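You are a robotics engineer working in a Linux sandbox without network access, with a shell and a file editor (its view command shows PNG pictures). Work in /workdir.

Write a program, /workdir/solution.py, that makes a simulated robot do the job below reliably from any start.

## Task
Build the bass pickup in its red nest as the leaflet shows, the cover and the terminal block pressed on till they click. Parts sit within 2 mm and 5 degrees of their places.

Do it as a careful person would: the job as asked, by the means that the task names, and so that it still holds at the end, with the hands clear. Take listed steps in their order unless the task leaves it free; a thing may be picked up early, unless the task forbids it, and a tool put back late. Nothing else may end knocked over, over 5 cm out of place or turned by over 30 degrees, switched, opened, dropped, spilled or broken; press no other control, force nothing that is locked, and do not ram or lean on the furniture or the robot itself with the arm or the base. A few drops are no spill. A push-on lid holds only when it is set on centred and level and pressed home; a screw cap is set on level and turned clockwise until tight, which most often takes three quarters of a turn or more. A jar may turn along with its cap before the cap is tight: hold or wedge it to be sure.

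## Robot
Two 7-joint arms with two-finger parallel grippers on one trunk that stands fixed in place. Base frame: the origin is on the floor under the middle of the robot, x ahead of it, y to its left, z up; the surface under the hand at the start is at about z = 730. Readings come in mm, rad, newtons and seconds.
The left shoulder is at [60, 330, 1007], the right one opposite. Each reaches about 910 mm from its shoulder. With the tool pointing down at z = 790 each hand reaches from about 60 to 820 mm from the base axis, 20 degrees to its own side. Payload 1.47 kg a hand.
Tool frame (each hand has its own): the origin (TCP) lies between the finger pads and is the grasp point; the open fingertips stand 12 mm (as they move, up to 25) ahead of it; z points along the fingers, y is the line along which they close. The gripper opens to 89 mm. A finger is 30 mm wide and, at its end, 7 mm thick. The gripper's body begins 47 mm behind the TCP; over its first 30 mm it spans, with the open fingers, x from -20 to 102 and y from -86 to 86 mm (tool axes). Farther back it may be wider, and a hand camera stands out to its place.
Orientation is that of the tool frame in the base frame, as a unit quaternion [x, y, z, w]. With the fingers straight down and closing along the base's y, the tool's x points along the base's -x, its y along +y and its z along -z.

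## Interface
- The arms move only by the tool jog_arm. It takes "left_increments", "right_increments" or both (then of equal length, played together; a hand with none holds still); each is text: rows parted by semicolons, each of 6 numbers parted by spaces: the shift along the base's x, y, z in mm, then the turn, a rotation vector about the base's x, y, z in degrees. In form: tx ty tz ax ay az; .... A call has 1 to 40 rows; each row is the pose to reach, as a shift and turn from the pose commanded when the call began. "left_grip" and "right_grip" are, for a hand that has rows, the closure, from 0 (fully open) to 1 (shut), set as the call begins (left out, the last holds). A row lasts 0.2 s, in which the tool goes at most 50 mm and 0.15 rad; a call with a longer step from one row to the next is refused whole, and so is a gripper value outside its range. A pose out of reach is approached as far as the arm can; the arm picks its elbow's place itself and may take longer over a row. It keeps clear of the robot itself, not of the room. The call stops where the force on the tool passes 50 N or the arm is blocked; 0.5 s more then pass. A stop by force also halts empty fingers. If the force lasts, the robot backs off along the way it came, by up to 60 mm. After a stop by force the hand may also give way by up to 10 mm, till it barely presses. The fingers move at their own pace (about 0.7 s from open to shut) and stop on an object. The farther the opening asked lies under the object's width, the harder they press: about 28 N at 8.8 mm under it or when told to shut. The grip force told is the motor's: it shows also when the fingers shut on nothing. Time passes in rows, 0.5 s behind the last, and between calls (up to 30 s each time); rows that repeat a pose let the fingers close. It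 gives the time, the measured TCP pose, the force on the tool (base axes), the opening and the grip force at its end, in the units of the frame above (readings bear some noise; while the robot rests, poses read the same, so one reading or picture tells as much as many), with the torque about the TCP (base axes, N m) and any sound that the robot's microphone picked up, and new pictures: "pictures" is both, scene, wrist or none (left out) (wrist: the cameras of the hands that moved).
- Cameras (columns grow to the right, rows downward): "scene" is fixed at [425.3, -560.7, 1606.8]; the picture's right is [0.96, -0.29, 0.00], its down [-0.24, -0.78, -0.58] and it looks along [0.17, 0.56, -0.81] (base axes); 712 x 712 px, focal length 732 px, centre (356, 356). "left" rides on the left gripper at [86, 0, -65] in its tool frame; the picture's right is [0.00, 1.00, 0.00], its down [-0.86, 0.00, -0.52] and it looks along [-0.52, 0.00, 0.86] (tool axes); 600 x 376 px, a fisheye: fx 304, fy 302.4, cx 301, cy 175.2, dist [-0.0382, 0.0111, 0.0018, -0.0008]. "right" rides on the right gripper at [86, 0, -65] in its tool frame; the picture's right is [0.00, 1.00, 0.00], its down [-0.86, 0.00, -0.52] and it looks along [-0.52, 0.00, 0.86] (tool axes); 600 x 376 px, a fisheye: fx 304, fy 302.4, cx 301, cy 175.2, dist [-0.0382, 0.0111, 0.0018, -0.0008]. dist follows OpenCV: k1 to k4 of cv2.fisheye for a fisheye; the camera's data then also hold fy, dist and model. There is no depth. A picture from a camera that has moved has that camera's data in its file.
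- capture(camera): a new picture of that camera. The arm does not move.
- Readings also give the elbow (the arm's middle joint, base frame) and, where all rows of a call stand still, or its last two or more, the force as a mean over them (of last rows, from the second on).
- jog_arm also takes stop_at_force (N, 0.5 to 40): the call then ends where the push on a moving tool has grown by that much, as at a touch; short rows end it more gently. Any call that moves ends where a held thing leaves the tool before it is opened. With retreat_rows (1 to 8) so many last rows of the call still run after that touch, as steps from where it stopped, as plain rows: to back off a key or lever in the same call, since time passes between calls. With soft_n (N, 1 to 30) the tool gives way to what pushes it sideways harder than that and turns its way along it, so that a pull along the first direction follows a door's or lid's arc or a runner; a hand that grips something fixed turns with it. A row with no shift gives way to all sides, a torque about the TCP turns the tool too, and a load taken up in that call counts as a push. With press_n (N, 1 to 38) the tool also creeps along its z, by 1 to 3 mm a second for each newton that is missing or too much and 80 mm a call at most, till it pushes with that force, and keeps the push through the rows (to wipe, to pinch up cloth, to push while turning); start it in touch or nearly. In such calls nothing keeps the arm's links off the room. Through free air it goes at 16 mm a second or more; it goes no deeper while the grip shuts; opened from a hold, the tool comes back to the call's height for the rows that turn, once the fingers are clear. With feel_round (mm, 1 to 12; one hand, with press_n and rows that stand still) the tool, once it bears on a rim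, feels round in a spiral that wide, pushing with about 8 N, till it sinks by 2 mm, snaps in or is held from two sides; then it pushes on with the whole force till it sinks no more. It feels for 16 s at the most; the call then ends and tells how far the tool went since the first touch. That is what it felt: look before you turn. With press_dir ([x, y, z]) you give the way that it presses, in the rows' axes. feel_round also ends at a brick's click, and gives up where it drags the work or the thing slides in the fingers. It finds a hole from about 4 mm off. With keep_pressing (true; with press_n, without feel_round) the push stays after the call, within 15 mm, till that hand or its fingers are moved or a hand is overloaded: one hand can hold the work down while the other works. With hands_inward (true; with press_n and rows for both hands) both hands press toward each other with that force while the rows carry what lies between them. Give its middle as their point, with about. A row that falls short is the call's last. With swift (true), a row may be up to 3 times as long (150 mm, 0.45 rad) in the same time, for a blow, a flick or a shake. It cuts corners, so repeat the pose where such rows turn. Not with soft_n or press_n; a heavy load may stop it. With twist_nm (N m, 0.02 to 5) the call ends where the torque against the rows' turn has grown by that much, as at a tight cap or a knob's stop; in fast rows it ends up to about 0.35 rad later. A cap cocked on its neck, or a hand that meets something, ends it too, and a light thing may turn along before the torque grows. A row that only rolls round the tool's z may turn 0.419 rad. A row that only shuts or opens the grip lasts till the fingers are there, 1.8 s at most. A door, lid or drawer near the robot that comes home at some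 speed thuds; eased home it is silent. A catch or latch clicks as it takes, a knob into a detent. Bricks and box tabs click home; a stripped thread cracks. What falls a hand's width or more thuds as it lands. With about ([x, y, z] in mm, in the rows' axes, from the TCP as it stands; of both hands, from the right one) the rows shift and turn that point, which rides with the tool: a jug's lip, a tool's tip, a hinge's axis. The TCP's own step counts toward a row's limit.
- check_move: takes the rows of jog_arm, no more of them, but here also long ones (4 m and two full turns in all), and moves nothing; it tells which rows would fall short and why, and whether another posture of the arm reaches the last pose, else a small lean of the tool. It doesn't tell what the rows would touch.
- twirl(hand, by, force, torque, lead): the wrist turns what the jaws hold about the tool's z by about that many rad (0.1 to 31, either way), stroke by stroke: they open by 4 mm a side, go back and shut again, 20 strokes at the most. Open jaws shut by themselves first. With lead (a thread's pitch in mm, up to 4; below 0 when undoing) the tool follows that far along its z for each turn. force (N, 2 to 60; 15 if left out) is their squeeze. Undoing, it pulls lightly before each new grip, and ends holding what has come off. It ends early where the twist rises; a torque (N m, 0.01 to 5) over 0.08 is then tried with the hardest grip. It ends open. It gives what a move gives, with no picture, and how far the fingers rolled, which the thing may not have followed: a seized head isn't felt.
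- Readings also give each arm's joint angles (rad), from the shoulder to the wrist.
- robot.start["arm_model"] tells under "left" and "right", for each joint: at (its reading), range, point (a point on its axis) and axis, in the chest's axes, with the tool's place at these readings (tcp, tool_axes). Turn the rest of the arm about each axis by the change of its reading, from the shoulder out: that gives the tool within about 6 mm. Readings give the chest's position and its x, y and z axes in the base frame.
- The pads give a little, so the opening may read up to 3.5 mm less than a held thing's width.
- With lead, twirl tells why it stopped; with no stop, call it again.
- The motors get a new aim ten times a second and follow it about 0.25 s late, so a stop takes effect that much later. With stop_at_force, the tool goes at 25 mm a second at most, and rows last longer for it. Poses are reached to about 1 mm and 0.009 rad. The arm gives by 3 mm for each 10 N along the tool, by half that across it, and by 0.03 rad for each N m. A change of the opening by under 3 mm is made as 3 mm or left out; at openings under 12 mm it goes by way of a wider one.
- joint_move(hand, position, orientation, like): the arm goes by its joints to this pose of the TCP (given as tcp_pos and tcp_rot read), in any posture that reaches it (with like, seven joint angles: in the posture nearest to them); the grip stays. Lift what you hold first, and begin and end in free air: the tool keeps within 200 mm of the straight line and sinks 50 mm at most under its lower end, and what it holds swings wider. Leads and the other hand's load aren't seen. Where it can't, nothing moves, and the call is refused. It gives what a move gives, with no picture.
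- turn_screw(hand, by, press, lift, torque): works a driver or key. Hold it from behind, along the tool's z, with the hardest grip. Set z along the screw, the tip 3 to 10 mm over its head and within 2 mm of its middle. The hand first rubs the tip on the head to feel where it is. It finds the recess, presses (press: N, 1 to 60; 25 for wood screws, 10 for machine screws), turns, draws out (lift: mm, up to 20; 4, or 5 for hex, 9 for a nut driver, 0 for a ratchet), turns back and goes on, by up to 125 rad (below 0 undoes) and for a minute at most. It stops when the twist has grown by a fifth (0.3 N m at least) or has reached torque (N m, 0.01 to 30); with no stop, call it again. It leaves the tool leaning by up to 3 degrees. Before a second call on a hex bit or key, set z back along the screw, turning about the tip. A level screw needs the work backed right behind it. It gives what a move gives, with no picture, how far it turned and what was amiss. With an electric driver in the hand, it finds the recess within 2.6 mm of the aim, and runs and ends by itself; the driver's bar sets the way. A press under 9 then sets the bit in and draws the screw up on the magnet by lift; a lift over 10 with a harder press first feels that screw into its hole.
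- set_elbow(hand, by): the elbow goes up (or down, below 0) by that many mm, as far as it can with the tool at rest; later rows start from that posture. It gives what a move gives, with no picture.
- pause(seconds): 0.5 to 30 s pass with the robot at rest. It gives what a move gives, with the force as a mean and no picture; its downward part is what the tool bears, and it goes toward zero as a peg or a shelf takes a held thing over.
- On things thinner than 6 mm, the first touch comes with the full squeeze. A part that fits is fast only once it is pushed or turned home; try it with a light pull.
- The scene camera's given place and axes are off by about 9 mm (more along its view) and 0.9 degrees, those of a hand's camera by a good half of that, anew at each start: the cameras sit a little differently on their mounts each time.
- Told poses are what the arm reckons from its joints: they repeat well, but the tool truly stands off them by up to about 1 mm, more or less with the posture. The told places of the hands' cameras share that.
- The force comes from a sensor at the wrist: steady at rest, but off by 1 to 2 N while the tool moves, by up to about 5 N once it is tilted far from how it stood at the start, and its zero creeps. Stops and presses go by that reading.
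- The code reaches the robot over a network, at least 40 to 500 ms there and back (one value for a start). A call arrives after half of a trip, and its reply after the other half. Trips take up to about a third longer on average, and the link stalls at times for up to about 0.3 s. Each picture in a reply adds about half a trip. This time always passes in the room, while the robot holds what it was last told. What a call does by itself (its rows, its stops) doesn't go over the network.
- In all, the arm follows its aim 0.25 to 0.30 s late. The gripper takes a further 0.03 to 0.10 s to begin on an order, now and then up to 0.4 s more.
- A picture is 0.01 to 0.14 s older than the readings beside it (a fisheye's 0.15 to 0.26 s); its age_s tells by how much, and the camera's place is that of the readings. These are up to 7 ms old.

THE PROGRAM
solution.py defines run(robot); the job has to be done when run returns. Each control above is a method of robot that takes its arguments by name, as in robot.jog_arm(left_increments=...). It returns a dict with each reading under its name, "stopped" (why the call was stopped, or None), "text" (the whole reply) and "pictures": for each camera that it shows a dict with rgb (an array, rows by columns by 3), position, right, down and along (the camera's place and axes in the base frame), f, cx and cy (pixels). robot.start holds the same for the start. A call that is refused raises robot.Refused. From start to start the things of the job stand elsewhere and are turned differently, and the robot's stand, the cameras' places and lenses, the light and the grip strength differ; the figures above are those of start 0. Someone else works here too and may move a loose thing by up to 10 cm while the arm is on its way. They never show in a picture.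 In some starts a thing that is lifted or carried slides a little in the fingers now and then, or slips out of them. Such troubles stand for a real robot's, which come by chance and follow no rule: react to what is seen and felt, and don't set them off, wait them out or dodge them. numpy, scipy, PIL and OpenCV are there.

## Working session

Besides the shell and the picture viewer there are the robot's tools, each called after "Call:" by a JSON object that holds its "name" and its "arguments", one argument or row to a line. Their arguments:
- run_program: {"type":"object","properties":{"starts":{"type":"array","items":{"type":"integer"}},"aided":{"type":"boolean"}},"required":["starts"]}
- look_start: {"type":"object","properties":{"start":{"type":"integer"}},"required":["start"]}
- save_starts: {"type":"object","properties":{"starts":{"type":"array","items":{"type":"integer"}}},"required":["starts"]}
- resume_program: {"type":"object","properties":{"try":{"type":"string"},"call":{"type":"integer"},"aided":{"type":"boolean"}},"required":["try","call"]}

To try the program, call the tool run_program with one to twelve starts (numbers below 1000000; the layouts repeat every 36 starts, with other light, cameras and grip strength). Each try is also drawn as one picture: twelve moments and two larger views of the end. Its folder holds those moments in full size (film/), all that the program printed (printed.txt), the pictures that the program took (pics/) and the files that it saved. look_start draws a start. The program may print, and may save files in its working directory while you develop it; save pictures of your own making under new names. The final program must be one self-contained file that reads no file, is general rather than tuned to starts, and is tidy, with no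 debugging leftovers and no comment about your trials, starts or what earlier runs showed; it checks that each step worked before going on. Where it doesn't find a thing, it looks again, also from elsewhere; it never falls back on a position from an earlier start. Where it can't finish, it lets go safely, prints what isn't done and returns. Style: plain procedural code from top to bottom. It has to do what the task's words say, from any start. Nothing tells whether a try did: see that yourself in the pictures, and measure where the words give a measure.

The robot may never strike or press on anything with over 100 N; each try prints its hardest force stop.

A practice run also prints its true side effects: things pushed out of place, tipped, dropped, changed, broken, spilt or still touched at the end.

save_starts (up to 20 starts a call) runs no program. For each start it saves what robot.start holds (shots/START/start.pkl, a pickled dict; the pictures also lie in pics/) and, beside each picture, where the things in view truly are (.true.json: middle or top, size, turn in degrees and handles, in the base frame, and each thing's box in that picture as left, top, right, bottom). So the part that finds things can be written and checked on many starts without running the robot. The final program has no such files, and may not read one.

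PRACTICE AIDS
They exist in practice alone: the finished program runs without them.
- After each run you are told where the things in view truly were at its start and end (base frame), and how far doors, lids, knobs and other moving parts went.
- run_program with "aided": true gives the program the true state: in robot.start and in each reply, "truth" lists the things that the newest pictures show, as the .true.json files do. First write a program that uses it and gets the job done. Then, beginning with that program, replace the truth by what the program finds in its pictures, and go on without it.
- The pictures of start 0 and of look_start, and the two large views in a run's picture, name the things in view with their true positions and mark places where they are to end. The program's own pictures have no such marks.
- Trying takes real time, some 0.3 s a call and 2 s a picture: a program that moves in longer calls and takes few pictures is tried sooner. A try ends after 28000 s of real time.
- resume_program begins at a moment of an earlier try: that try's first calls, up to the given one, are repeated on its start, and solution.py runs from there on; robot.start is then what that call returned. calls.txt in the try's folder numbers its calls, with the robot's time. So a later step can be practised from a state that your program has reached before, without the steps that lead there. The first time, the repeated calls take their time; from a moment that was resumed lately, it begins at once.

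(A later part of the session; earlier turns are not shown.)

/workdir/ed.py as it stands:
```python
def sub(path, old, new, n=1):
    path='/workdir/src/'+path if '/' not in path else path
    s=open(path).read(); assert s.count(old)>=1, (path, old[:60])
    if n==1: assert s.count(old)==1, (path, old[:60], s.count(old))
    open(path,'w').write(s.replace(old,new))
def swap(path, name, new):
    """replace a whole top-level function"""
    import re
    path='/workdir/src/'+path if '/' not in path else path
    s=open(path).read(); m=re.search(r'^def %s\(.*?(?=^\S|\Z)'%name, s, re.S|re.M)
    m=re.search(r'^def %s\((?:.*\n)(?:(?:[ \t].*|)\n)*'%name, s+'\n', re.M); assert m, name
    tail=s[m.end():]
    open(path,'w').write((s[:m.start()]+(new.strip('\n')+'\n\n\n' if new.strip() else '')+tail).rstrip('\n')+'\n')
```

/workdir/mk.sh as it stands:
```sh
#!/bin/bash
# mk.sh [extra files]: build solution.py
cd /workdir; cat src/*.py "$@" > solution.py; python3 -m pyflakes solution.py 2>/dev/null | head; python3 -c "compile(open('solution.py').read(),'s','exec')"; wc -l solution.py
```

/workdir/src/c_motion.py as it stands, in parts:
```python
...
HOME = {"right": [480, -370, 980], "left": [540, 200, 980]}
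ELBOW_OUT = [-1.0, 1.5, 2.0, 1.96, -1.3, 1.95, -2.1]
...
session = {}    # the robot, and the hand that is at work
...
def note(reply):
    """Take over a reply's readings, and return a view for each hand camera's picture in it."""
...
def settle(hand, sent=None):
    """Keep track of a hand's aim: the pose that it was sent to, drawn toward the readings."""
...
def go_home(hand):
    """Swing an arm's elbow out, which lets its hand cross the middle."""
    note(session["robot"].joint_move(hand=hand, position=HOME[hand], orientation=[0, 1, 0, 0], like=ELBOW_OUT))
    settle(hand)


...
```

```bash
cd /workdir && python3 summ.py runs/044_start1084 runs/044_start1029 runs/044_start1025 runs/044_start1027 | grep -E "lost|NOT|MOVED" | cut -c1-1300; grep go_home runs/044_*/log.txt
```

```text
123 baseplate :  MAP x v-0.3 w54.0 T(r t5 c0.4) !the held thing left the tool! insert baseplate lost search_near baseplate True [ 657.95 -106 x v-0.0 w54.0 T(r t-9 c2.0) h.51 h.51 h.52 vT4.3 feel[-1.1,-0.7,-2.8] in(-0.5,-0.6,-0.5/0.0) fit(-0.1,-0.1,0.4;-0.1,0.7).53
488 black :  x v-0.0 w22.0 T(l t-0 c3.9 stage) h.50 vT5.0 set_down black True x v0.1 w22.0 T(r t-0 c1.5) !the held thing left the tool! insert black bobbin lost fit(0.0,1.0,2.9;-0.2,-0.7).25 fit(-0.4,1.2,5.3;-0.3,1.6).24 search_near black True [ 684.98 -116.79  check black bobbin NOT SEATED xNONE search_near black True [ 686.03 -117.48  v-0.1 w22.8 T(r t-2 c2.0) h.42 h.42 h.40 vT7.6 feel[-2.8,0.1,-6.3] in(-2.9,0.1,4.8/4.9) fit(-0.2,-0.4,0.3;-0.3,0.4).58
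602 pole 1 :  xMOVED search_near pole True [ 612.58 -106.35   xMOVED xMOVED xMOVED search_near pole True [ 612.66 -106.34   v0.2 w9.2 T(r t-0 c4.6 stage) h.51 vT4.8 set_down pole True x v-0.3 w9.2 T(l t-26 c16.9 stage) h.58 vT6.0 set_down pole True x x v-0.5 w9.2 T(r t-0 c2.2) h.52 h.52 h.60 v1.1 in(0.1,-0.1,3.4/3.7) fit(-0.1,0.0,-1.2;0.0,0.0).44
285 magnet :  x vT8.1 top0.1 v0.3 w12.2 T(l t-0 c0.4) !the held thing left the tool! insert magnet lost fit(0.4,0.0,-3.1;-4.6,0.7).00 fit(-11.0,4.3,11.1;7.4,-0.3).00 search_near magnet True [623.    52.36 7 check magnet NOT SEATED x vT8.7 top0.7 v-0.5 w62.1 T(l t-0 c0.8 stage) h.41 vT4.7 set_down magnet True x vT7.9 top-0.1 v-0.1 w12.2 T(l t-0 c0.4) h.43 h.43 h.54 v0.7 feel[0.3,0.2,0.0] in(0.2,0.1,-0.7/0.1) fit(-0.2,0.2,-0.4;2.2,0.4).65
218 spacer 1 :  x vT8.4 top0.4 v-0.3 w5.5 T(l t-0 c2.1) h.57 h.57 h.54 vT2.1 feel[-1.8,0.1,0.1] in(-1.7,0.1,0.8/1.0) fit(-0.1,0.2,1.9;-0.2,-0.1).51 fit(-0.3,-0.1,2.2;-0.6,0.2).52 check spacer 1 NOT SEATED x vT6.2 top-1.8 v-0.5 w62.1 T(l t7 c3.1 stage) h.50 vT5.6 set_down spacer True x vT8.3 top0.3 v-0.3 w5.5 T(l t-0 c2.1) h.57 h.57 h.54 vT1.6 feel[0.0,-0.4,0.1] in(0.4,-0.5,1.0/1.0) fit(0.4,0.2,-0.2;-0.3,-0.0).58
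646 block :  x x v0.1 w21.8 T(l t-22 c10.7 stage) h.59 vT4.0 set_down block True x v-0.3 w21.8 T(l t0 c0.5) !the held thing left the tool! insert block lost search_near block True [553.12  -5.79 74 x v0.8 w21.8 T(l t0 c0.5) h.68(-2.7,-2.2,0.1) h.68(-2.7,-2.2,0.1) h.54 h.70 vT7.9 feel[0.0,-0.9,-7.0] HEARD-snap in(0.3,-0.8,-0.7/0.0)
runs/044_start1023/log.txt: 592.9 c249 go_home left from [-0.34  0.39  1.03  1.95 -0.57  0.58  0.35] to [-0.84  1.34  1.97  1.79 -1.24  1.89 -2.08]
runs/044_start1024/log.txt: 765.3 c302 go_home right from [ 1.75  0.45 -1.18  2.    0.17  0.55 -2.58] to [-1.32  1.48  2.12  2.05 -1.21  2.01 -2.31]
runs/044_start1026/log.txt: 618.7 c267 go_home left from [ 2.02  0.69 -1.59  2.36 -0.76 -0.11  1.55] to [-0.84  1.34  1.97  1.79 -1.24  1.89 -2.09]
runs/044_start1048/log.txt: 461.4 c193 go_home right from [-1.81 -0.62  2.05  1.55  0.56  1.31  0.18] to [-1.32  1.49  2.12  2.06 -1.22  2.   -2.31]
runs/044_start1084/log.txt: 396.5 c161 go_home right from [-1.75 -0.74  1.91  1.5   0.71  1.4  -0.41] to [-1.32  1.49  2.12  2.06 -1.21  2.   -2.31]
```

```bash
cd /workdir && grep -n "Refused" -B12 -A12 src/*.py | cut -c1-150 | head -150; grep -n "go_home" src/*.py
```

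```text
src/f_work.py-459-        set_opening(hand, arms[hand]["width"] + 8)
src/f_work.py-460-        rise(hand, 32)
src/f_work.py-461-    park(hand)
src/f_work.py-462-
src/f_work.py-463-
src/f_work.py-464-def run(robot):
src/f_work.py-465-    try:
src/f_work.py-466-        get_ready(robot)
src/f_work.py-467-        if survey_bench():
src/f_work.py-468-            for _ in range(len(SEATS) + 4):
src/f_work.py-469-                if not missing() or not install(missing()[0]):
src/f_work.py-470-                    break
src/f_work.py:471:    except (robot.Refused, RuntimeError) as trouble:
src/f_work.py-472-        print("Had to stop:", trouble)
src/f_work.py-473-    if "hand" in session:
src/f_work.py-474-        stand_clear(session["hand"])
src/f_work.py-475-    print("Not done: " + ", ".join(missing()) if missing() else "The pickup is built.")
src/c_motion.py:222:def go_home(hand):
src/c_motion.py:237:        go_home(hand)
src/c_motion.py:298:        go_home(hand)
```

```bash
cd /workdir && sed -n 1,300p src/c_motion.py
```

```text
# ---------------------------------------------------------------- what is known

HANDS = ("right", "left")
SIDE = {"left": 1, "right": -1}
DOWN = turn(Y, 180)
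MOUNT = frame((86.2, 0, -65), np.array([[0, 1, 0], [-0.8563, 0, -0.5165], [-0.5165, 0, 0.8563]]).T)
HOME = {"right": [480, -370, 980], "left": [540, 200, 980]}
ELBOW_OUT = [-1.0, 1.5, 2.0, 1.96, -1.3, 1.95, -2.1]
FULL_OPEN = 89.0
ELBOW_ROOM = 695.0    # how far to the side of the nest an elbow may go, for the room's wall

session = {}    # the robot, and the hand that is at work
arms = {}       # for each hand: its last readings and its camera's calibration
bench = {}      # the nest, the mat and the fixed things around them
loose = {}      # for each kind, the poses of the parts that lie about
fitted = {}     # for each part that is in, its pose on the baseplate (the baseplate's on the nest)


def pose_in_nest(name):
    on_nest = bench["nest"] @ fitted.get("baseplate", SEATS["baseplate"])
    return on_nest if name == "baseplate" else on_nest @ fitted[name]


def missing():
    return [name for name in SEATS if name not in fitted]


def still_wanted(kind):
    return sum(kind_of(name) == kind for name in missing())


def assembly(berths={}):
    """Boxes for the nest and all that is in it, some kinds with a berth around them."""
    boxes = moved(bench["nest"], SOLIDS["nest"])
    for name in fitted:
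        boxes += moved(pose_in_nest(name), SOLIDS[kind_of(name)], berths.get(kind_of(name), 0) * (X + Y))
    return boxes


def others(kind, but):
    """The poses of the loose parts of a kind, except for one that lies at that pose."""
    return [pose for pose in loose[kind] if but is None or not np.allclose(pose[:2, 3], but[:2, 3])]


def obstacles(but=None):
    """Boxes for all that a hand could hit, except the loose part at that pose."""
    if "racks" not in bench:
        return [box(650, 0, 600, 800, 900, 1400)]
    boxes = bench["floors"] + bench["leaflet"] + bench["racks"] + assembly({"pole": 0.7, "cover": 3.5})
    boxes += moved(bench["nest"], SOLIDS["nest"][:1], (1.5, 1.5, 0))
    for kind in loose:
        boxes += [solid for pose in others(kind, but) for solid in moved(pose, SOLIDS[kind], (2.5, 2.5, 1.0))]
    return boxes


# ---------------------------------------------------------------- the arms

def fingertip(width):
    """How far the fingertips stand ahead of the TCP at an opening."""
    return np.sqrt(55 ** 2 - (width / 2 - 9) ** 2) - 29.6


def hand_boxes(narrow, wide):
    """Boxes, in the tool's frame, for all that the hand fills between two openings."""
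    tip = fingertip(np.clip(18, narrow, wide))
    boxes = [box(0, 0, -47, tip - 40, 40, wide + 72), box(0, 0, -77, -47, 42, 172), box(82, 0, -110, -47, 44, 50),
             box(0, 0, -140, -77, 90, 130), box(0, 0, -200, -140, 160, 160), box(0, 0, -320, -200, 220, 220)]
    inner = narrow / 2 + 0.3
    for outer, back, front in ((wide / 2 + 7.6, tip - 16.5, tip), (wide / 2 + 12.6, tip - 40, tip - 16)):
        boxes += [box(0, s * (inner + outer) / 2, back, front, 30, outer - inner) for s in (1, -1)]
    return boxes


def to_shoulder(hand, tools):
    """From the wrist to the shoulder, for one tool frame or a stack of them."""
    return np.array([60, 330 * SIDE[hand], 1007]) - (tools[..., :3, 3] - 246.8 * tools[..., :3, 2])


def to_elbow(hand, tools, outward):
    """From the wrist to the elbow, when that share of the arm's bend points out to the side."""
    way = to_shoulder(hand, tools)
    bend = np.sqrt(np.maximum(361 ** 2 - np.sum(way ** 2, -1, keepdims=True) / 4, 0))
    return 0.55 * way + outward * bend * SIDE[hand] * unit(np.cross(way, Z))


def side_room(hand, tools):
    """How much farther out to the side the elbow, the wrist and the hand could go."""
    wrist = 330 - SIDE[hand] * to_shoulder(hand, tools)[..., 1]
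    out = np.max([wrist + SIDE[hand] * to_elbow(hand, tools, 0.92)[..., 1], wrist + 20,
                  SIDE[hand] * tools[..., 1, 3] + 70], 0)
    return ELBOW_ROOM + (SIDE[hand] * bench["nest"][1, 3] if "nest" in bench else -145) - out


def wrist_angle(hand, tools):
    """The angle (degrees) that the last joint would take, with the elbow held out to the side."""
    elbow = to_elbow(hand, tools, 0.8)
    seen = np.arctan2(np.sum(elbow * tools[..., :3, 1], -1), np.sum(elbow * tools[..., :3, 0], -1))
    return (SIDE[hand] * np.degrees(seen) + 10.6) % 360 - 180


def strain(hand, tools):
    """How awkward tool frames are for an arm: zero at ease, infinite out of reach."""
    way = to_shoulder(hand, tools)
    span = np.linalg.norm(way, axis=-1)
    along = np.sum(way * tools[..., :3, 2], -1)
    stretch = np.hypot(along, np.sqrt(span ** 2 - along ** 2) - 76)
    wrist, room = np.abs(wrist_angle(hand, tools)), side_room(hand, tools)
    across = -SIDE[hand] * tools[..., 1, 3]
    cost = sum(np.maximum(excess, 0) ** 2 for excess in (
        (stretch - 615) / 20, (wrist - 130) / 15, (along / span - 0.3) / 0.2, (380 - span) / 40,
        (20 - room) / 12, (across - 180) / 25))
    beyond = (stretch > 641) | (wrist > 158) | (along > 0.65 * span) | (span < 300) | (room < 0) | (across > 230)
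    return np.where(beyond | (tools[..., 2, 2] > -0.53), np.inf, cost)


def note(reply):
    """Take over a reply's readings, and return a view for each hand camera's picture in it."""
    views = {}
    session["clicks"] += any(word in str(reply.get("heard")) for word in ("click", "snap"))
    for hand, arm in arms.items():
        arm.update(told=frame(reply[hand + "_tcp_pos"], Rotation.from_quat(reply[hand + "_tcp_rot"]).as_matrix()),
                   width=reply[hand + "_width"], squeeze=reply[hand + "_gripper_force"],
                   force=np.array(reply[hand + "_force"]), joints=np.degrees(reply[hand + "_joint angles"]))
        picture = reply["pictures"].get(hand)
        if picture:
            views[hand] = {"hand": hand, "told": arm["told"], "width": arm["width"], "rgb": picture["rgb"],
                           "light": (picture["rgb"].astype(np.float32) / 255) ** 2.2,
                           "fx": picture["f"], "fy": picture["fy"], "cx": picture["cx"], "cy": picture["cy"],
                           "dist": list(picture["dist"])}
    return views


def tool(hand):
    return frame(arms[hand]["offset"]) @ arms[hand]["told"]


def aim(hand):
    """The pose that a hand was last told to take. The tool stands within a millimetre of it."""
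    return frame(arms[hand]["offset"]) @ arms[hand]["aim"]


def settle(hand, sent=None):
    """Keep track of a hand's aim: the pose that it was sent to, drawn toward the readings."""
    arm = arms[hand]
    arm["aim"] = arm["told"]
    if sent is not None:
        way, swing = (sent - tool(hand))[:3, 3], turn_between(tool(hand), sent)
        if np.linalg.norm(way) < 2 and np.linalg.norm(swing) < 1.5:
            arm["aim"] = frame(arm["told"][:3, 3] + 0.75 * way, (turn(swing, 0.75) @ arm["told"])[:3, :3])


def raised(pose, height, up=Z):
    return frame(height * up) @ pose


def between(start, goal, step=45.0):
    """Frames on the straight, shortest way to a goal, each within one row of the last."""
    way, swing = goal[:3, 3] - start[:3, 3], turn_between(start, goal)
    count = max(1, int(np.ceil(max(np.linalg.norm(way) / step, np.linalg.norm(swing) / 8))))
    return [frame(start[:3, 3] + way * k / count, (turn(swing, k / count) @ start)[:3, :3])
            for k in range(1, count + 1)]


def rows_text(start, frames):
    rows = [np.r_[pose[:3, 3] - start[:3, 3], turn_between(start, pose)] for pose in frames]
    return "; ".join(" ".join(f"{value:.3f}" for value in row) for row in rows)


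def jog(hand, frames, opening=None, look=False, **options):
    """Move a hand through frames. Returns the reply, with the view under "view" if one was asked for."""
    frames = list(frames) + [frames[-1]] * (2 if look else 0)
    if opening is not None:
        options[hand + "_grip"] = float(np.clip(1 - opening / FULL_OPEN, 0, 1))
    while True:
        frames = [pose for here, there in zip([aim(hand), *frames], frames) for pose in between(here, there, 48)]
        rows, frames = frames[:40], frames[40:]
        options[hand + "_increments"] = rows_text(aim(hand), rows)
        reply = session["robot"].jog_arm(pictures="wrist" if look and not frames else "none", **options)
        reply["view"] = note(reply).get(hand)
        settle(hand, None if reply["stopped"] or "press_n" in options else rows[-1])
        if not frames or reply["stopped"]:
            return reply


def route(hand, start, goal, wrist):
    """Frames from start to goal, with the hand turning the way round that its wrist allows."""
    swing = np.cross(start[:3, 2], goal[:3, 2])
    swing = unit(swing) * np.degrees(np.arctan2(np.linalg.norm(swing), start[:3, 2] @ goal[:3, 2]))
    twist = heading((turn(swing, 1) @ start)[:3, :3].T @ goal[:3, 0])
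    twist += 360 * round((SIDE[hand] * (wrist - wrist_angle(hand, goal)) - twist) / 360)
    way = goal[:3, 3] - start[:3, 3]
    count = int(max(np.linalg.norm(way) / 40, (abs(twist) + np.linalg.norm(swing)) / 7.9)) + 1
    return np.array([frame(start[:3, 3] + way * part, (turn(swing, part) @ start @ turn(Z, twist * part))[:3, :3])
                     for part in np.arange(count + 1) / count])


def safe_route(hand, goal, boxes):
    """A route that rises over all in its way, and swerves toward the robot round what is too tall."""
    start = aim(hand)
    straight = route(hand, start, goal, arms[hand]["joints"][6])
    boxes, around = moved(frame(), boxes, 5.0), obstacles()
    choices = []
    for swerve in (0, 40, 80, 130):
        path = straight.copy()
        path[:, 0, 3] -= swerve * np.sin(np.linspace(0, np.pi, len(path))) ** 0.5
        needed = path[:, 2, 3] + lift_needed(path, boxes, around) + 6
        needed = ndimage.maximum_filter1d(np.maximum(needed, path[:, 2, 3]), 3, mode="nearest")
        path[:, 2, 3] = np.minimum(np.maximum.accumulate(needed), np.maximum.accumulate(needed[::-1])[::-1])
        excess = path[:, 2, 3].max() - straight[:, 2, 3].max()
        choices.append((max(excess - 60, 0) + 0.1 * swerve + 20 * np.isinf(strain(hand, path)).sum(), path))
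        if choices[-1][0] <= 0.1 * swerve:
            break
    path = min(choices, key=lambda choice: choice[0])[1]
    frames = between(start, path[0], 15) + [path[0]] if path[0][2, 3] > start[2, 3] + 0.5 else []
    for here, there in zip(path[:-1], path[1:]):
        frames += between(here, there)
    return frames + (between(path[-1], goal, 20) if path[-1][2, 3] > goal[2, 3] + 0.01 else [])


def go_home(hand):
    """Swing an arm's elbow out, which lets its hand cross the middle."""
    note(session["robot"].joint_move(hand=hand, position=HOME[hand], orientation=[0, 1, 0, 0], like=ELBOW_OUT))
    settle(hand)


def unwind(hand, steep=False):
    """Take an empty hand home if its arm's shoulder, elbow or wrist has folded the other way, which cuts its reach.

    Before a steep tilt, which would fold the wrist, the elbow has to be well out."""
    _, shoulder, swivel, _, _, wrist, _ = arms[hand]["joints"]
    if min(shoulder + 35, swivel - (40 if steep else -10), wrist) < 0:
        x, _, z = aim(hand)[:3, 3]
        for way in ((0, 0, 40), (min(560 - x, 0), 0, max(920 - z, 0))):
            jog(hand, between(aim(hand), frame(way) @ aim(hand), 15))
        go_home(hand)


def travel(hand, goal, opening=None, load=(), look=False):
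    """Bring a hand to a goal through free air, after the other hand has made room. It stops if its load falls."""
    other = session.get("hand")
    session["hand"] = hand
    if other not in (None, hand):
        park(other)
    if not load:
        unwind(hand, lean(-goal[:3, 2]) > 42)
    width = arms[hand]["width"]
    boxes = hand_boxes(*sorted((width, width if opening is None else opening))) + list(load)
    for _ in range(3):
        reply = jog(hand, safe_route(hand, goal, boxes), opening, look)
        if not reply["stopped"] or (load and arms[hand]["width"] < width - 2.5):
            return reply
        jog(hand, between(aim(hand), frame((-15, 0, 35)) @ aim(hand), 10))
    raise RuntimeError(reply["stopped"])


def park(hand):
    """Take an empty hand out to its own side, turning it only as far as needed."""
    unwind(hand)
    goals = np.array([shift(x, y * SIDE[hand], 950) @ turn(Z, yaw) @ DOWN
                      for x, y, yaw in product(range(420, 681, 65), (470, 440), range(0, 360, 15))])
    turning = np.abs(wrist_angle(hand, goals) - arms[hand]["joints"][6])
    goal = goals[np.argmin(strain(hand, goals) + turning / 40 + goals[:, 0, 3] / 150 - np.abs(goals[:, 1, 3]) / 50)]
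    width = arms[hand]["width"]
    jog(hand, safe_route(hand, goal, hand_boxes(width, width)))


def viewpoint(hands, point, distance, sights=(Z,), yaw=None):
    """The hand and the tool frame that best see a point from one of these directions, and from about that yaw."""
    choices = []
    for hand in hands:
        across = unit(np.cross(Z, to_shoulder(hand, frame(point))))
        for tilt, angle, aside in product((0, 10, 20, 30, 40), range(0, 360, 15), (0, -22, 22)):
            pose = turn(across, tilt) @ turn(Z, angle) @ DOWN
            aim = pose @ MOUNT @ turn(X, 4) @ turn(Y, aside) @ shift(z=distance)
            pose[:3, 3] = point - aim[:3, 3]
            off = np.degrees(np.arccos(np.clip(np.max(unit(sights) @ -aim[:3, 2]), -1, 1)))
            away = (np.linalg.norm(turn_between(tool(hand), pose)) / 150 if yaw is None
                    else abs((angle - yaw + 180) % 360 - 180) / 20)
            choices.append((strain(hand, pose) + tilt / 10 + abs(aside) / 12 + (off / 22) ** 2 + away
                            + (0 if hand == session.get("hand") else 1), hand, pose))
    costs, hands, poses = map(np.array, zip(*choices))
    costs += sum(1.5 * hidden(point, (poses @ MOUNT)[:, :3, 3] + aside * Y, bench["leaflet"]) for aside in (-45, 0, 45))
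    costs[lift_needed(poses, hand_boxes(12, FULL_OPEN), obstacles()) >= -12] = np.inf
    return (str(hands[costs.argmin()]), poses[costs.argmin()]) if np.isfinite(costs.min()) else (None, None)


def get_ready(robot):
    """Take the first readings and bring both hands home."""
    for known in (session, arms, bench, loose, fitted):
        known.clear()
    session.update(robot=robot, failed=[], askew=[], astray=set(), clicks=0)
    for hand in HANDS:
        arms[hand] = {"offset": np.zeros(3), "mount": MOUNT}
    note(robot.start)
    for hand in HANDS:
        go_home(hand)
```

```bash
cd /workdir && python3 - <<'E'
from ed import *
swap('c_motion.py','go_home','''def go_home(hand):
    """Swing an arm's elbow out, which lets its hand cross the middle. Where there is no way, the arm stays."""
    robot = session["robot"]
    try:
        note(robot.joint_move(hand=hand, position=HOME[hand], orientation=[0, 1, 0, 0], like=ELBOW_OUT))
    except robot.Refused as refusal:
        print(f"The {hand} arm keeps its posture:", refusal)
    settle(hand)
''')
E
sed -n 218,246p src/c_motion.py; awk 'length>120' src/*.py; ./mk.sh && cp solution.py final_candidate_1450.py && ./mk.sh dbg.py
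```

```text
        frames += between(here, there)
    return frames + (between(path[-1], goal, 20) if path[-1][2, 3] > goal[2, 3] + 0.01 else [])


def go_home(hand):
    """Swing an arm's elbow out, which lets its hand cross the middle. Where there is no way, the arm stays."""
    robot = session["robot"]
    try:
        note(robot.joint_move(hand=hand, position=HOME[hand], orientation=[0, 1, 0, 0], like=ELBOW_OUT))
    except robot.Refused as refusal:
        print(f"The {hand} arm keeps its posture:", refusal)
    settle(hand)


def unwind(hand, steep=False):
    """Take an empty hand home if its arm's shoulder, elbow or wrist has folded the other way, which cuts its reach.

    Before a steep tilt, which would fold the wrist, the elbow has to be well out."""
    _, shoulder, swivel, _, _, wrist, _ = arms[hand]["joints"]
    if min(shoulder + 35, swivel - (40 if steep else -10), wrist) < 0:
        x, _, z = aim(hand)[:3, 3]
        for way in ((0, 0, 40), (min(560 - x, 0), 0, max(920 - z, 0))):
            jog(hand, between(aim(hand), frame(way) @ aim(hand), 15))
        go_home(hand)


def travel(hand, goal, opening=None, load=(), look=False):
    """Bring a hand to a goal through free air, after the other hand has made room. It stops if its load falls."""
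    other = session.get("hand")
2138 solution.py
2231 solution.py
```

Call:
{"name": "run_program", "arguments": {
  "starts": [1030,1031,1032,1033,1034,1035,1036,1037,1038,1039,1040,1041]
}}

```text
start 1030: the program ran to its end; ended at 785 s after 328 calls; force stops 0; side effects: none; picture: runs/045_start1030/film.png
truly, at the start (base frame, mm): pickup baseplate middle [453.0, -27.0, 747.0], turned -107.0 degrees; bar magnet middle [627.0, 165.0, 751.0], turned -90.0 degrees; maple spacer middle [617.0, 265.0, 751.0], turned -90.0 degrees; maple spacer middle [657.0, 265.0, 751.0], turned -90.0 degrees; black coil bobbin middle [720.0, 90.0, 746.0], turned 176.0 degrees; cream coil bobbin middle [802.0, 310.0, 746.0], turned 21.0 degrees; pole piece middle [515.0, -334.0, 751.0], turned -22.0 degrees; pole piece middle [566.0, -38.0, 751.0], turned -26.0 degrees; pole piece middle [744.0, -219.0, 751.0], turned -15.0 degrees; pole piece middle [464.0, -275.0, 741.0], turned -96.0 degrees; pole piece middle [562.0, 53.0, 751.0], turned -76.0 degrees; pole piece middle [534.0, -5.0, 751.0], turned -44.0 degrees; pole piece middle [527.0, -135.0, 751.0], turned -123.0 degrees; pole piece middle [561.0, -286.0, 751.0], turned -23.0 degrees; pickup cover middle [537.0, -211.0, 750.0], turned 14.0 degrees; terminal block middle [582.0, 7.0, 746.0], turned 132.0 degrees
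truly, at the end (base frame, mm): pickup baseplate middle [653.0, -26.0, 772.0], turned -90.0 degrees; black coil bobbin middle [642.0, -16.0, 778.0], turned 90.0 degrees; cream coil bobbin middle [665.0, -17.0, 778.0], turned -90.0 degrees; pole piece middle [665.0, -45.0, 778.0], turned -51.0 degrees; pole piece middle [665.0, -7.0, 778.0], turned 68.0 degrees; pole piece middle [642.0, -7.0, 778.0], turned 46.0 degrees; pole piece middle [642.0, -45.0, 778.0], turned -72.0 degrees; pole piece middle [642.0, 12.0, 778.0], turned -136.0 degrees; pole piece middle [642.0, -26.0, 778.0], turned -45.0 degrees; pole piece middle [665.0, -26.0, 778.0], turned -127.0 degrees; pole piece middle [665.0, 12.0, 778.0], turned -162.0 degrees; pickup cover middle [653.0, -16.0, 777.0], turned -90.0 degrees; terminal block middle [653.0, -80.0, 775.0], turned -90.0 degrees
The pickup is built.

start 1031: the program ran to its end; ended at 748 s after 284 calls; force stops 0; side effects: none; picture: runs/045_start1031/film.png
truly, at the start (base frame, mm): pickup baseplate middle [494.0, 79.0, 750.0], turned 99.0 degrees; bar magnet middle [627.0, 265.0, 751.0], turned -90.0 degrees; maple spacer middle [617.0, 365.0, 751.0], turned -90.0 degrees; maple spacer middle [657.0, 365.0, 751.0], turned -90.0 degrees; black coil bobbin middle [619.0, 465.0, 746.0], turned -170.0 degrees; cream coil bobbin middle [783.0, 309.0, 746.0], turned -90.0 degrees; pole piece middle [642.0, -276.0, 751.0], turned -178.0 degrees; pole piece middle [684.0, -80.0, 751.0], turned 49.0 degrees; pole piece middle [661.0, -151.0, 751.0], turned 44.0 degrees; pole piece middle [491.0, -48.0, 751.0], turned -120.0 degrees; pole piece middle [570.0, -251.0, 751.0], turned 7.0 degrees; pole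 piece middle [735.0, -78.0, 751.0], turned 127.0 degrees; pole piece middle [605.0, -158.0, 751.0], turned 57.0 degrees; pole piece middle [741.0, -269.0, 751.0], turned 70.0 degrees; pickup cover middle [503.0, -131.0, 750.0], turned -23.0 degrees; terminal block middle [594.0, -283.0, 746.0], turned -180.0 degrees
truly, at the end (base frame, mm): pickup baseplate middle [652.0, 73.0, 772.0], turned -90.0 degrees; black coil bobbin middle [641.0, 83.0, 778.0], turned 90.0 degrees; cream coil bobbin middle [664.0, 83.0, 778.0], turned -90.0 degrees; pole piece middle [641.0, 92.0, 778.0], turned -117.0 degrees; pole piece middle [641.0, 73.0, 778.0], turned 32.0 degrees; pole piece middle [641.0, 54.0, 779.0], turned 58.0 degrees; pole piece middle [664.0, 55.0, 778.0], turned -120.0 degrees; pole piece middle [641.0, 111.0, 778.0], turned 9.0 degrees; pole piece middle [664.0, 112.0, 778.0], turned 92.0 degrees; pole piece middle [664.0, 74.0, 778.0], turned 47.0 degrees; pole piece middle [664.0, 93.0, 778.0], turned 96.0 degrees; pickup cover middle [652.0, 83.0, 777.0], turned -90.0 degrees; terminal block middle [652.0, 19.0, 775.0], turned -90.0 degrees
The pickup is built.

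start 1032: the program ran to its end; ended at 614 s after 267 calls; force stops 0; side effects: none; picture: runs/045_start1032/film.png
truly, at the start (base frame, mm): pickup baseplate middle [535.0, 81.0, 750.0], turned 111.0 degrees; bar magnet middle [627.0, 165.0, 751.0], turned -90.0 degrees; maple spacer middle [617.0, 265.0, 751.0], turned -90.0 degrees; maple spacer middle [657.0, 265.0, 751.0], turned -90.0 degrees; black coil bobbin middle [687.0, 191.0, 746.0], turned -88.0 degrees; cream coil bobbin middle [827.0, 272.0, 746.0], turned -169.0 degrees; pole piece middle [510.0, -331.0, 751.0], turned 109.0 degrees; pole piece middle [452.0, -23.0, 741.0], turned -180.0 degrees; pole piece middle [537.0, -131.0, 751.0], turned 127.0 degrees; pole piece middle [465.0, -184.0, 741.0], turned 180.0 degrees; pole piece middle [647.0, -379.0, 751.0], turned 127.0 degrees; pole piece middle [692.0, -382.0, 751.0], turned 59.0 degrees; pole piece middle [731.0, -182.0, 751.0], turned -85.0 degrees; pole piece middle [612.0, -221.0, 751.0], turned 143.0 degrees; pickup cover middle [544.0, -240.0, 750.0], turned -90.0 degrees; terminal block middle [480.0, -219.0, 746.0], turned 170.0 degrees
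truly, at the end (base frame, mm): pickup baseplate middle [653.0, -27.0, 772.0], turned -90.0 degrees; black coil bobbin middle [641.0, -17.0, 778.0], turned -90.0 degrees; cream coil bobbin middle [664.0, -16.0, 778.0], turned 90.0 degrees; pole piece middle [641.0, 12.0, 778.0], turned -88.0 degrees; pole piece middle [641.0, -45.0, 779.0], turned 165.0 degrees; pole piece middle [664.0, -7.0, 778.0], turned -167.0 degrees; pole piece middle [641.0, -26.0, 779.0], turned -45.0 degrees; pole piece middle [664.0, -26.0, 778.0], turned -17.0 degrees; pole piece middle [664.0, 12.0, 778.0], turned -74.0 degrees; pole piece middle [664.0, -45.0, 778.0], turned -83.0 degrees; pole piece middle [641.0, -7.0, 778.0], turned -58.0 degrees; pickup cover middle [653.0, -17.0, 777.0], turned -90.0 degrees; terminal block middle [652.0, -81.0, 775.0], turned -89.0 degrees
The pickup is built.

start 1033: the program ran to its end; ended at 708 s after 291 calls; force stops 0; side effects: none; picture: runs/045_start1033/film.png
truly, at the start (base frame, mm): pickup baseplate middle [480.0, 120.0, 750.0], turned -81.0 degrees; bar magnet middle [627.0, 165.0, 751.0], turned -90.0 degrees; maple spacer middle [617.0, 265.0, 751.0], turned -90.0 degrees; maple spacer middle [657.0, 265.0, 751.0], turned -90.0 degrees; black coil bobbin middle [585.0, 347.0, 746.0], turned -97.0 degrees; cream coil bobbin middle [824.0, 234.0, 746.0], turned -161.0 degrees; pole piece middle [656.0, 93.0, 751.0], turned 71.0 degrees; pole piece middle [729.0, 81.0, 751.0], turned -177.0 degrees; pole piece middle [672.0, -266.0, 751.0], turned -63.0 degrees; pole piece middle [493.0, -326.0, 751.0], turned 142.0 degrees; pole piece middle [528.0, -99.0, 751.0], turned -132.0 degrees; pole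 piece middle [493.0, -82.0, 751.0], turned -39.0 degrees; pole piece middle [735.0, -251.0, 751.0], turned 162.0 degrees; pole piece middle [716.0, -165.0, 751.0], turned 119.0 degrees; pickup cover middle [515.0, -202.0, 750.0], turned -84.0 degrees; terminal block middle [618.0, -333.0, 746.0], turned 174.0 degrees
truly, at the end (base frame, mm): pickup baseplate middle [652.0, -27.0, 772.0], turned -90.0 degrees; black coil bobbin middle [641.0, -18.0, 778.0], turned -90.0 degrees; cream coil bobbin middle [664.0, -17.0, 778.0], turned 90.0 degrees; pole piece middle [640.0, 11.0, 778.0], turned 14.0 degrees; pole piece middle [664.0, 11.0, 778.0], turned 122.0 degrees; pole piece middle [664.0, -8.0, 778.0], turned 66.0 degrees; pole piece middle [641.0, -8.0, 778.0], turned -150.0 degrees; pole piece middle [664.0, -27.0, 778.0], turned -78.0 degrees; pole piece middle [664.0, -46.0, 778.0], turned 116.0 degrees; pickup cover middle [652.0, -17.0, 777.0], turned -90.0 degrees; terminal block middle [652.0, -81.0, 775.0], turned -90.0 degrees
The pickup is built.

start 1034: the program ran to its end; ended at 1263 s after 494 calls; force stops 0; side effects: none; picture: runs/045_start1034/film.png
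truly, at the start (base frame, mm): pickup baseplate middle [560.0, 322.0, 756.0], turned -147.0 degrees; bar magnet middle [677.0, 265.0, 751.0], turned -90.0 degrees; maple spacer middle [667.0, 365.0, 751.0], turned -90.0 degrees; maple spacer middle [707.0, 365.0, 751.0], turned -90.0 degrees; black coil bobbin middle [581.0, 95.0, 746.0], turned -151.0 degrees; cream coil bobbin middle [829.0, 417.0, 746.0], turned -105.0 degrees; pole piece middle [717.0, -111.0, 751.0], turned -172.0 degrees; pole piece middle [558.0, -239.0, 751.0], turned -141.0 degrees; pole piece middle [571.0, -206.0, 751.0], turned -66.0 degrees; pole piece middle [624.0, -191.0, 751.0], turned 76.0 degrees; pole piece middle [712.0, -230.0, 751.0], turned -76.0 degrees; pole piece middle [670.0, -195.0, 751.0], turned 13.0 degrees; pole piece middle [792.0, -21.0, 751.0], turned 179.0 degrees; pole piece middle [688.0, -288.0, 751.0], turned 134.0 degrees; pickup cover middle [758.0, -321.0, 750.0], turned -83.0 degrees; terminal block middle [530.0, -142.0, 746.0], turned -88.0 degrees
truly, at the end (base frame, mm): pickup baseplate middle [702.0, 73.0, 772.0], turned -90.0 degrees; pole piece middle [691.0, 73.0, 778.0], turned 139.0 degrees; pole piece middle [713.0, 92.0, 778.0], turned -146.0 degrees; pole piece middle [714.0, 54.0, 778.0], turned -44.0 degrees; pole piece middle [691.0, 92.0, 778.0], turned 2.0 degrees; pole piece middle [691.0, 111.0, 778.0], turned 165.0 degrees; pole piece middle [691.0, 54.0, 779.0], turned 29.0 degrees; pole piece middle [714.0, 73.0, 778.0], turned -178.0 degrees; pole piece middle [714.0, 111.0, 778.0], turned 44.0 degrees; pickup cover middle [702.0, 83.0, 777.0], turned 90.0 degrees; terminal block middle [702.0, 19.0, 775.0], turned 90.0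 degrees
The pickup is built.

start 1035: the program ran to its end; ended at 633 s after 272 calls; force stops 0; side effects: none; picture: runs/045_start1035/film.png
truly, at the start (base frame, mm): pickup baseplate middle [516.0, 194.0, 757.0], turned 58.0 degrees; bar magnet middle [628.0, 165.0, 751.0], turned -90.0 degrees; maple spacer middle [618.0, 265.0, 751.0], turned -90.0 degrees; maple spacer middle [658.0, 265.0, 751.0], turned -90.0 degrees; black coil bobbin middle [692.0, 359.0, 746.0], turned -97.0 degrees; cream coil bobbin middle [823.0, 290.0, 746.0], turned 173.0 degrees; pole piece middle [576.0, -210.0, 751.0], turned -124.0 degrees; pole piece middle [650.0, -162.0, 751.0], turned -107.0 degrees; pole piece middle [445.0, -182.0, 741.0], turned 112.0 degrees; pole piece middle [456.0, -106.0, 741.0], turned 141.0 degrees; pole piece middle [485.0, -214.0, 751.0], turned -62.0 degrees; pole piece middle [458.0, -211.0, 741.0], turned 134.0 degrees; pole piece middle [494.0, -52.0, 751.0], turned 96.0 degrees; pole piece middle [581.0, -137.0, 751.0], turned -104.0 degrees; pickup cover middle [637.0, -411.0, 750.0], turned -21.0 degrees; terminal block middle [517.0, -119.0, 746.0], turned -128.0 degrees
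truly, at the end (base frame, mm): pickup baseplate middle [652.0, -27.0, 772.0], turned -90.0 degrees; bar magnet middle [652.0, -17.0, 768.0], turned -90.0 degrees; maple spacer middle [632.0, -17.0, 768.0], turned -90.0 degrees; black coil bobbin middle [641.0, -17.0, 778.0], turned -90.0 degrees; cream coil bobbin middle [664.0, -17.0, 778.0], turned 90.0 degrees; pole piece middle [664.0, -8.0, 778.0], turned 176.0 degrees; pole piece middle [664.0, -27.0, 778.0], turned -106.0 degrees; pole piece middle [664.0, -46.0, 778.0], turned 98.0 degrees; pole piece middle [664.0, 11.0, 778.0], turned -178.0 degrees; terminal block middle [652.0, -81.0, 775.0], turned -90.0 degrees
The pickup is built.

start 1036: the program ran to its end; ended at 797 s after 325 calls; force stops 0; side effects: none; picture: runs/045_start1036/film.png
truly, at the start (base frame, mm): pickup baseplate middle [492.0, 119.0, 750.0], turned -71.0 degrees; bar magnet middle [628.0, 165.0, 751.0], turned -90.0 degrees; maple spacer middle [618.0, 265.0, 751.0], turned -90.0 degrees; maple spacer middle [658.0, 265.0, 751.0], turned -90.0 degrees; black coil bobbin middle [735.0, 118.0, 746.0], turned 11.0 degrees; cream coil bobbin middle [861.0, 260.0, 746.0], turned 117.0 degrees; pole piece middle [535.0, -336.0, 751.0], turned -174.0 degrees; pole piece middle [505.0, -137.0, 751.0], turned -40.0 degrees; pole piece middle [605.0, -190.0, 751.0], turned 52.0 degrees; pole piece middle [714.0, -367.0, 751.0], turned 177.0 degrees; pole piece middle [514.0, -52.0, 751.0], turned 31.0 degrees; pole piece middle [726.0, -319.0, 751.0], turned 141.0 degrees; pole piece middle [577.0, -185.0, 751.0], turned 176.0 degrees; pole piece middle [462.0, -187.0, 735.0], turned -89.0 degrees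; pickup cover middle [455.0, -276.0, 746.0], turned -112.0 degrees; terminal block middle [684.0, -422.0, 746.0], turned 134.0 degrees
truly, at the end (base frame, mm): pickup baseplate middle [653.0, -27.0, 772.0], turned -90.0 degrees; black coil bobbin middle [642.0, -16.0, 778.0], turned 90.0 degrees; cream coil bobbin middle [664.0, -17.0, 778.0], turned 90.0 degrees; pole piece middle [665.0, -7.0, 778.0], turned -5.0 degrees; pole piece middle [641.0, -26.0, 778.0], turned 114.0 degrees; pole piece middle [665.0, -27.0, 778.0], turned 41.0 degrees; pole piece middle [641.0, -7.0, 778.0], turned -21.0 degrees; pole piece middle [665.0, -45.0, 778.0], turned 3.0 degrees; pole piece middle [641.0, 12.0, 778.0], turned -59.0 degrees; pole piece middle [664.0, 12.0, 778.0], turned -67.0 degrees; pole piece middle [642.0, -45.0, 779.0], turned 45.0 degrees; pickup cover middle [653.0, -17.0, 777.0], turned -90.0 degrees; terminal block middle [653.0, -81.0, 775.0], turned -90.0 degrees
The pickup is built.

start 1037: the program ran to its end; ended at 635 s after 270 calls; force stops 0; side effects: none; picture: runs/045_start1037/film.png
truly, at the start (base frame, mm): pickup baseplate middle [508.0, 41.0, 750.0], turned 126.0 degrees; bar magnet middle [627.0, 165.0, 751.0], turned -90.0 degrees; maple spacer middle [617.0, 265.0, 751.0], turned -90.0 degrees; maple spacer middle [657.0, 265.0, 751.0], turned -90.0 degrees; black coil bobbin middle [717.0, 331.0, 746.0], turned 0.0 degrees; cream coil bobbin middle [791.0, 246.0, 746.0], turned -23.0 degrees; pole piece middle [505.0, -140.0, 751.0], turned 121.0 degrees; pole piece middle [741.0, -164.0, 751.0], turned -161.0 degrees; pole piece middle [538.0, -365.0, 751.0], turned 15.0 degrees; pole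 piece middle [694.0, -328.0, 751.0], turned 56.0 degrees; pole piece middle [641.0, -358.0, 751.0], turned 22.0 degrees; pole piece middle [525.0, -190.0, 751.0], turned -132.0 degrees; pole piece middle [760.0, -314.0, 751.0], turned 17.0 degrees; pole piece middle [734.0, -401.0, 751.0], turned 12.0 degrees; pickup cover middle [493.0, -310.0, 750.0], turned -4.0 degrees; terminal block middle [433.0, -204.0, 736.0], turned 167.0 degrees
truly, at the end (base frame, mm): pickup baseplate middle [652.0, -27.0, 772.0], turned -90.0 degrees; bar magnet middle [652.0, -17.0, 768.0], turned -90.0 degrees; maple spacer middle [632.0, -17.0, 768.0], turned -90.0 degrees; black coil bobbin middle [641.0, -17.0, 778.0], turned -90.0 degrees; cream coil bobbin middle [664.0, -17.0, 778.0], turned -90.0 degrees; pole piece middle [641.0, -8.0, 778.0], turned -175.0 degrees; pole piece middle [664.0, -27.0, 778.0], turned 0.0 degrees; pole piece middle [664.0, -8.0, 778.0], turned -136.0 degrees; pole piece middle [641.0, -46.0, 779.0], turned 83.0 degrees; pole piece middle [641.0, 11.0, 778.0], turned -47.0 degrees; pole piece middle [664.0, 11.0, 778.0], turned 153.0 degrees; pole piece middle [664.0, -46.0, 778.0], turned 179.0 degrees; pole piece middle [641.0, -27.0, 778.0], turned 16.0 degrees; pickup cover middle [652.0, -17.0, 777.0], turned 90.0 degrees; terminal block middle [652.0, -81.0, 775.0], turned -90.0 degrees
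The pickup is built.

start 1038: the program ran to its end; ended at 716 s after 296 calls; force stops 0; side effects: none; picture: runs/045_start1038/film.png
truly, at the start (base frame, mm): pickup baseplate middle [509.0, 225.0, 756.0], turned 39.0 degrees; bar magnet middle [627.0, 265.0, 751.0], turned -90.0 degrees; maple spacer middle [617.0, 365.0, 751.0], turned -90.0 degrees; maple spacer middle [657.0, 365.0, 751.0], turned -90.0 degrees; black coil bobbin middle [753.0, 147.0, 746.0], turned 89.0 degrees; cream coil bobbin middle [797.0, 409.0, 746.0], turned 165.0 degrees; pole piece middle [668.0, -108.0, 751.0], turned -63.0 degrees; pole piece middle [505.0, -134.0, 751.0], turned 10.0 degrees; pole piece middle [728.0, -121.0, 751.0], turned 63.0 degrees; pole piece middle [611.0, -143.0, 751.0], turned -19.0 degrees; pole piece middle [575.0, 118.0, 751.0], turned 102.0 degrees; pole piece middle [453.0, -29.0, 741.0], turned -154.0 degrees; pole piece middle [564.0, -289.0, 751.0], turned -107.0 degrees; pole piece middle [518.0, -100.0, 751.0], turned 116.0 degrees; pickup cover middle [502.0, 57.0, 750.0], turned 13.0 degrees; terminal block middle [672.0, -235.0, 746.0], turned -150.0 degrees
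truly, at the end (base frame, mm): pickup baseplate middle [653.0, 73.0, 772.0], turned -90.0 degrees; black coil bobbin middle [641.0, 83.0, 778.0], turned 90.0 degrees; pole piece middle [641.0, 73.0, 778.0], turned -82.0 degrees; pole piece middle [664.0, 73.0, 778.0], turned 18.0 degrees; pole piece middle [664.0, 54.0, 778.0], turned -163.0 degrees; pole piece middle [641.0, 93.0, 778.0], turned 43.0 degrees; pole piece middle [664.0, 111.0, 778.0], turned 24.0 degrees; pole piece middle [641.0, 55.0, 779.0], turned -134.0 degrees; pole piece middle [641.0, 111.0, 778.0], turned -167.0 degrees; pole piece middle [664.0, 93.0, 778.0], turned -151.0 degrees; pickup cover middle [653.0, 83.0, 777.0], turned -90.0 degrees; terminal block middle [652.0, 19.0, 775.0], turned -90.0 degrees
The pickup is built.

start 1039: the program ran to its end; ended at 724 s after 293 calls; force stops 0; side effects: none; picture: runs/045_start1039/film.png
truly, at the start (base frame, mm): pickup baseplate middle [460.0, 103.0, 748.0], turned -117.0 degrees; bar magnet middle [627.0, 115.0, 751.0], turned -90.0 degrees; maple spacer middle [617.0, 215.0, 751.0], turned -90.0 degrees; maple spacer middle [657.0, 215.0, 751.0], turned -90.0 degrees; black coil bobbin middle [731.0, 283.0, 746.0], turned -28.0 degrees; cream coil bobbin middle [862.0, 205.0, 746.0], turned -150.0 degrees; pole piece middle [571.0, -53.0, 751.0], turned 131.0 degrees; pole piece middle [755.0, 25.0, 751.0], turned 161.0 degrees; pole piece middle [467.0, -48.0, 741.0], turned -157.0 degrees; pole piece middle [599.0, -325.0, 751.0], turned -170.0 degrees; pole piece middle [566.0, -286.0, 751.0], turned 28.0 degrees; pole piece middle [579.0, -77.0, 751.0], turned -15.0 degrees; pole piece middle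 [558.0, -388.0, 751.0], turned -125.0 degrees; pole piece middle [723.0, -438.0, 751.0], turned 78.0 degrees; pickup cover middle [452.0, -134.0, 746.0], turned 134.0 degrees; terminal block middle [764.0, -53.0, 746.0], turned 10.0 degrees
truly, at the end (base frame, mm): pickup baseplate middle [653.0, -76.0, 772.0], turned -90.0 degrees; maple spacer middle [673.0, -66.0, 768.0], turned -90.0 degrees; black coil bobbin middle [642.0, -66.0, 778.0], turned -90.0 degrees; cream coil bobbin middle [664.0, -66.0, 778.0], turned 90.0 degrees; pole piece middle [664.0, -76.0, 778.0], turned 132.0 degrees; pole piece middle [642.0, -57.0, 778.0], turned -125.0 degrees; pole piece middle [664.0, -95.0, 778.0], turned -168.0 degrees; pole piece middle [664.0, -38.0, 778.0], turned -33.0 degrees; pole piece middle [664.0, -57.0, 778.0], turned 75.0 degrees; pole piece middle [641.0, -38.0, 778.0], turned 142.0 degrees; pole piece middle [642.0, -76.0, 779.0], turned 152.0 degrees; pickup cover middle [653.0, -66.0, 777.0], turned 90.0 degrees; terminal block middle [653.0, -130.0, 775.0], turned 90.0 degrees
The pickup is built.

start 1040: the program ran to its end; ended at 736 s after 310 calls; force stops 0; side effects: none; picture: runs/045_start1040/film.png
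truly, at the start (base frame, mm): pickup baseplate middle [498.0, 276.0, 754.0], turned -172.0 degrees; bar magnet middle [627.0, 265.0, 751.0], turned -90.0 degrees; maple spacer middle [617.0, 365.0, 751.0], turned -90.0 degrees; maple spacer middle [657.0, 365.0, 751.0], turned -90.0 degrees; black coil bobbin middle [617.0, 447.0, 746.0], turned -15.0 degrees; cream coil bobbin middle [869.0, 316.0, 746.0], turned 179.0 degrees; pole piece middle [762.0, 58.0, 751.0], turned 73.0 degrees; pole piece middle [489.0, -122.0, 751.0], turned 65.0 degrees; pole piece middle [736.0, 62.0, 751.0], turned -72.0 degrees; pole piece middle [723.0, -227.0, 751.0], turned 177.0 degrees; pole piece middle [463.0, -175.0, 741.0], turned -104.0 degrees; pole piece middle [465.0, 110.0, 735.0], turned -86.0 degrees; pole piece middle [607.0, -184.0, 751.0], turned -123.0 degrees; pole piece middle [612.0, -213.0, 751.0], turned 90.0 degrees; pickup cover middle [522.0, 53.0, 750.0], turned 90.0 degrees; terminal block middle [590.0, -301.0, 746.0], turned 173.0 degrees
truly, at the end (base frame, mm): pickup baseplate middle [653.0, 73.0, 772.0], turned -90.0 degrees; black coil bobbin middle [642.0, 83.0, 778.0], turned -90.0 degrees; cream coil bobbin middle [665.0, 83.0, 778.0], turned 91.0 degrees; pole piece middle [665.0, 74.0, 778.0], turned 147.0 degrees; pole piece middle [641.0, 92.0, 778.0], turned -63.0 degrees; pole piece middle [664.0, 111.0, 778.0], turned 137.0 degrees; pole piece middle [665.0, 92.0, 778.0], turned 122.0 degrees; pole piece middle [642.0, 73.0, 779.0], turned -118.0 degrees; pole piece middle [642.0, 54.0, 779.0], turned -150.0 degrees; pole piece middle [641.0, 111.0, 778.0], turned 176.0 degrees; pole piece middle [665.0, 55.0, 778.0], turned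 135.0 degrees; pickup cover middle [653.0, 83.0, 777.0], turned 91.0 degrees; terminal block middle [653.0, 19.0, 775.0], turned -89.0 degrees
The pickup is built.

start 1041: the program ran to its end; ended at 716 s after 287 calls; force stops 0; side effects: none; picture: runs/045_start1041/film.png
truly, at the start (base frame, mm): pickup baseplate middle [497.0, 296.0, 754.0], turned -177.0 degrees; bar magnet middle [628.0, 265.0, 751.0], turned -90.0 degrees; maple spacer middle [618.0, 365.0, 751.0], turned -90.0 degrees; maple spacer middle [658.0, 365.0, 751.0], turned -90.0 degrees; black coil bobbin middle [550.0, 396.0, 746.0], turned -16.0 degrees; cream coil bobbin middle [772.0, 57.0, 746.0], turned 96.0 degrees; pole piece middle [545.0, 32.0, 751.0], turned -47.0 degrees; pole piece middle [565.0, -294.0, 751.0], turned 53.0 degrees; pole piece middle [498.0, -21.0, 751.0], turned -57.0 degrees; pole piece middle [673.0, -238.0, 751.0], turned -123.0 degrees; pole piece middle [534.0, -89.0, 751.0], turned 42.0 degrees; pole piece middle [488.0, -121.0, 751.0], turned -118.0 degrees; pole piece middle [693.0, -70.0, 751.0], turned -47.0 degrees; pole piece middle [727.0, -68.0, 751.0], turned -147.0 degrees; pickup cover middle [502.0, -198.0, 750.0], turned -3.0 degrees; terminal block middle [739.0, -197.0, 746.0], turned 25.0 degrees
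truly, at the end (base frame, mm): pickup baseplate middle [652.0, 72.0, 772.0], turned -90.0 degrees; black coil bobbin middle [641.0, 82.0, 778.0], turned -90.0 degrees; cream coil bobbin middle [664.0, 83.0, 778.0], turned 90.0 degrees; pole piece middle [664.0, 73.0, 778.0], turned 25.0 degrees; pole piece middle [664.0, 92.0, 778.0], turned -35.0 degrees; pole piece middle [641.0, 54.0, 779.0], turned -54.0 degrees; pole piece middle [641.0, 92.0, 778.0], turned -65.0 degrees; pole piece middle [664.0, 111.0, 778.0], turned -34.0 degrees; pole piece middle [641.0, 73.0, 778.0], turned -169.0 degrees; pole piece middle [641.0, 111.0, 778.0], turned 27.0 degrees; pole piece middle [664.0, 54.0, 778.0], turned -105.0 degrees; pickup cover middle [652.0, 82.0, 777.0], turned 90.0 degrees
The pickup is built.
```

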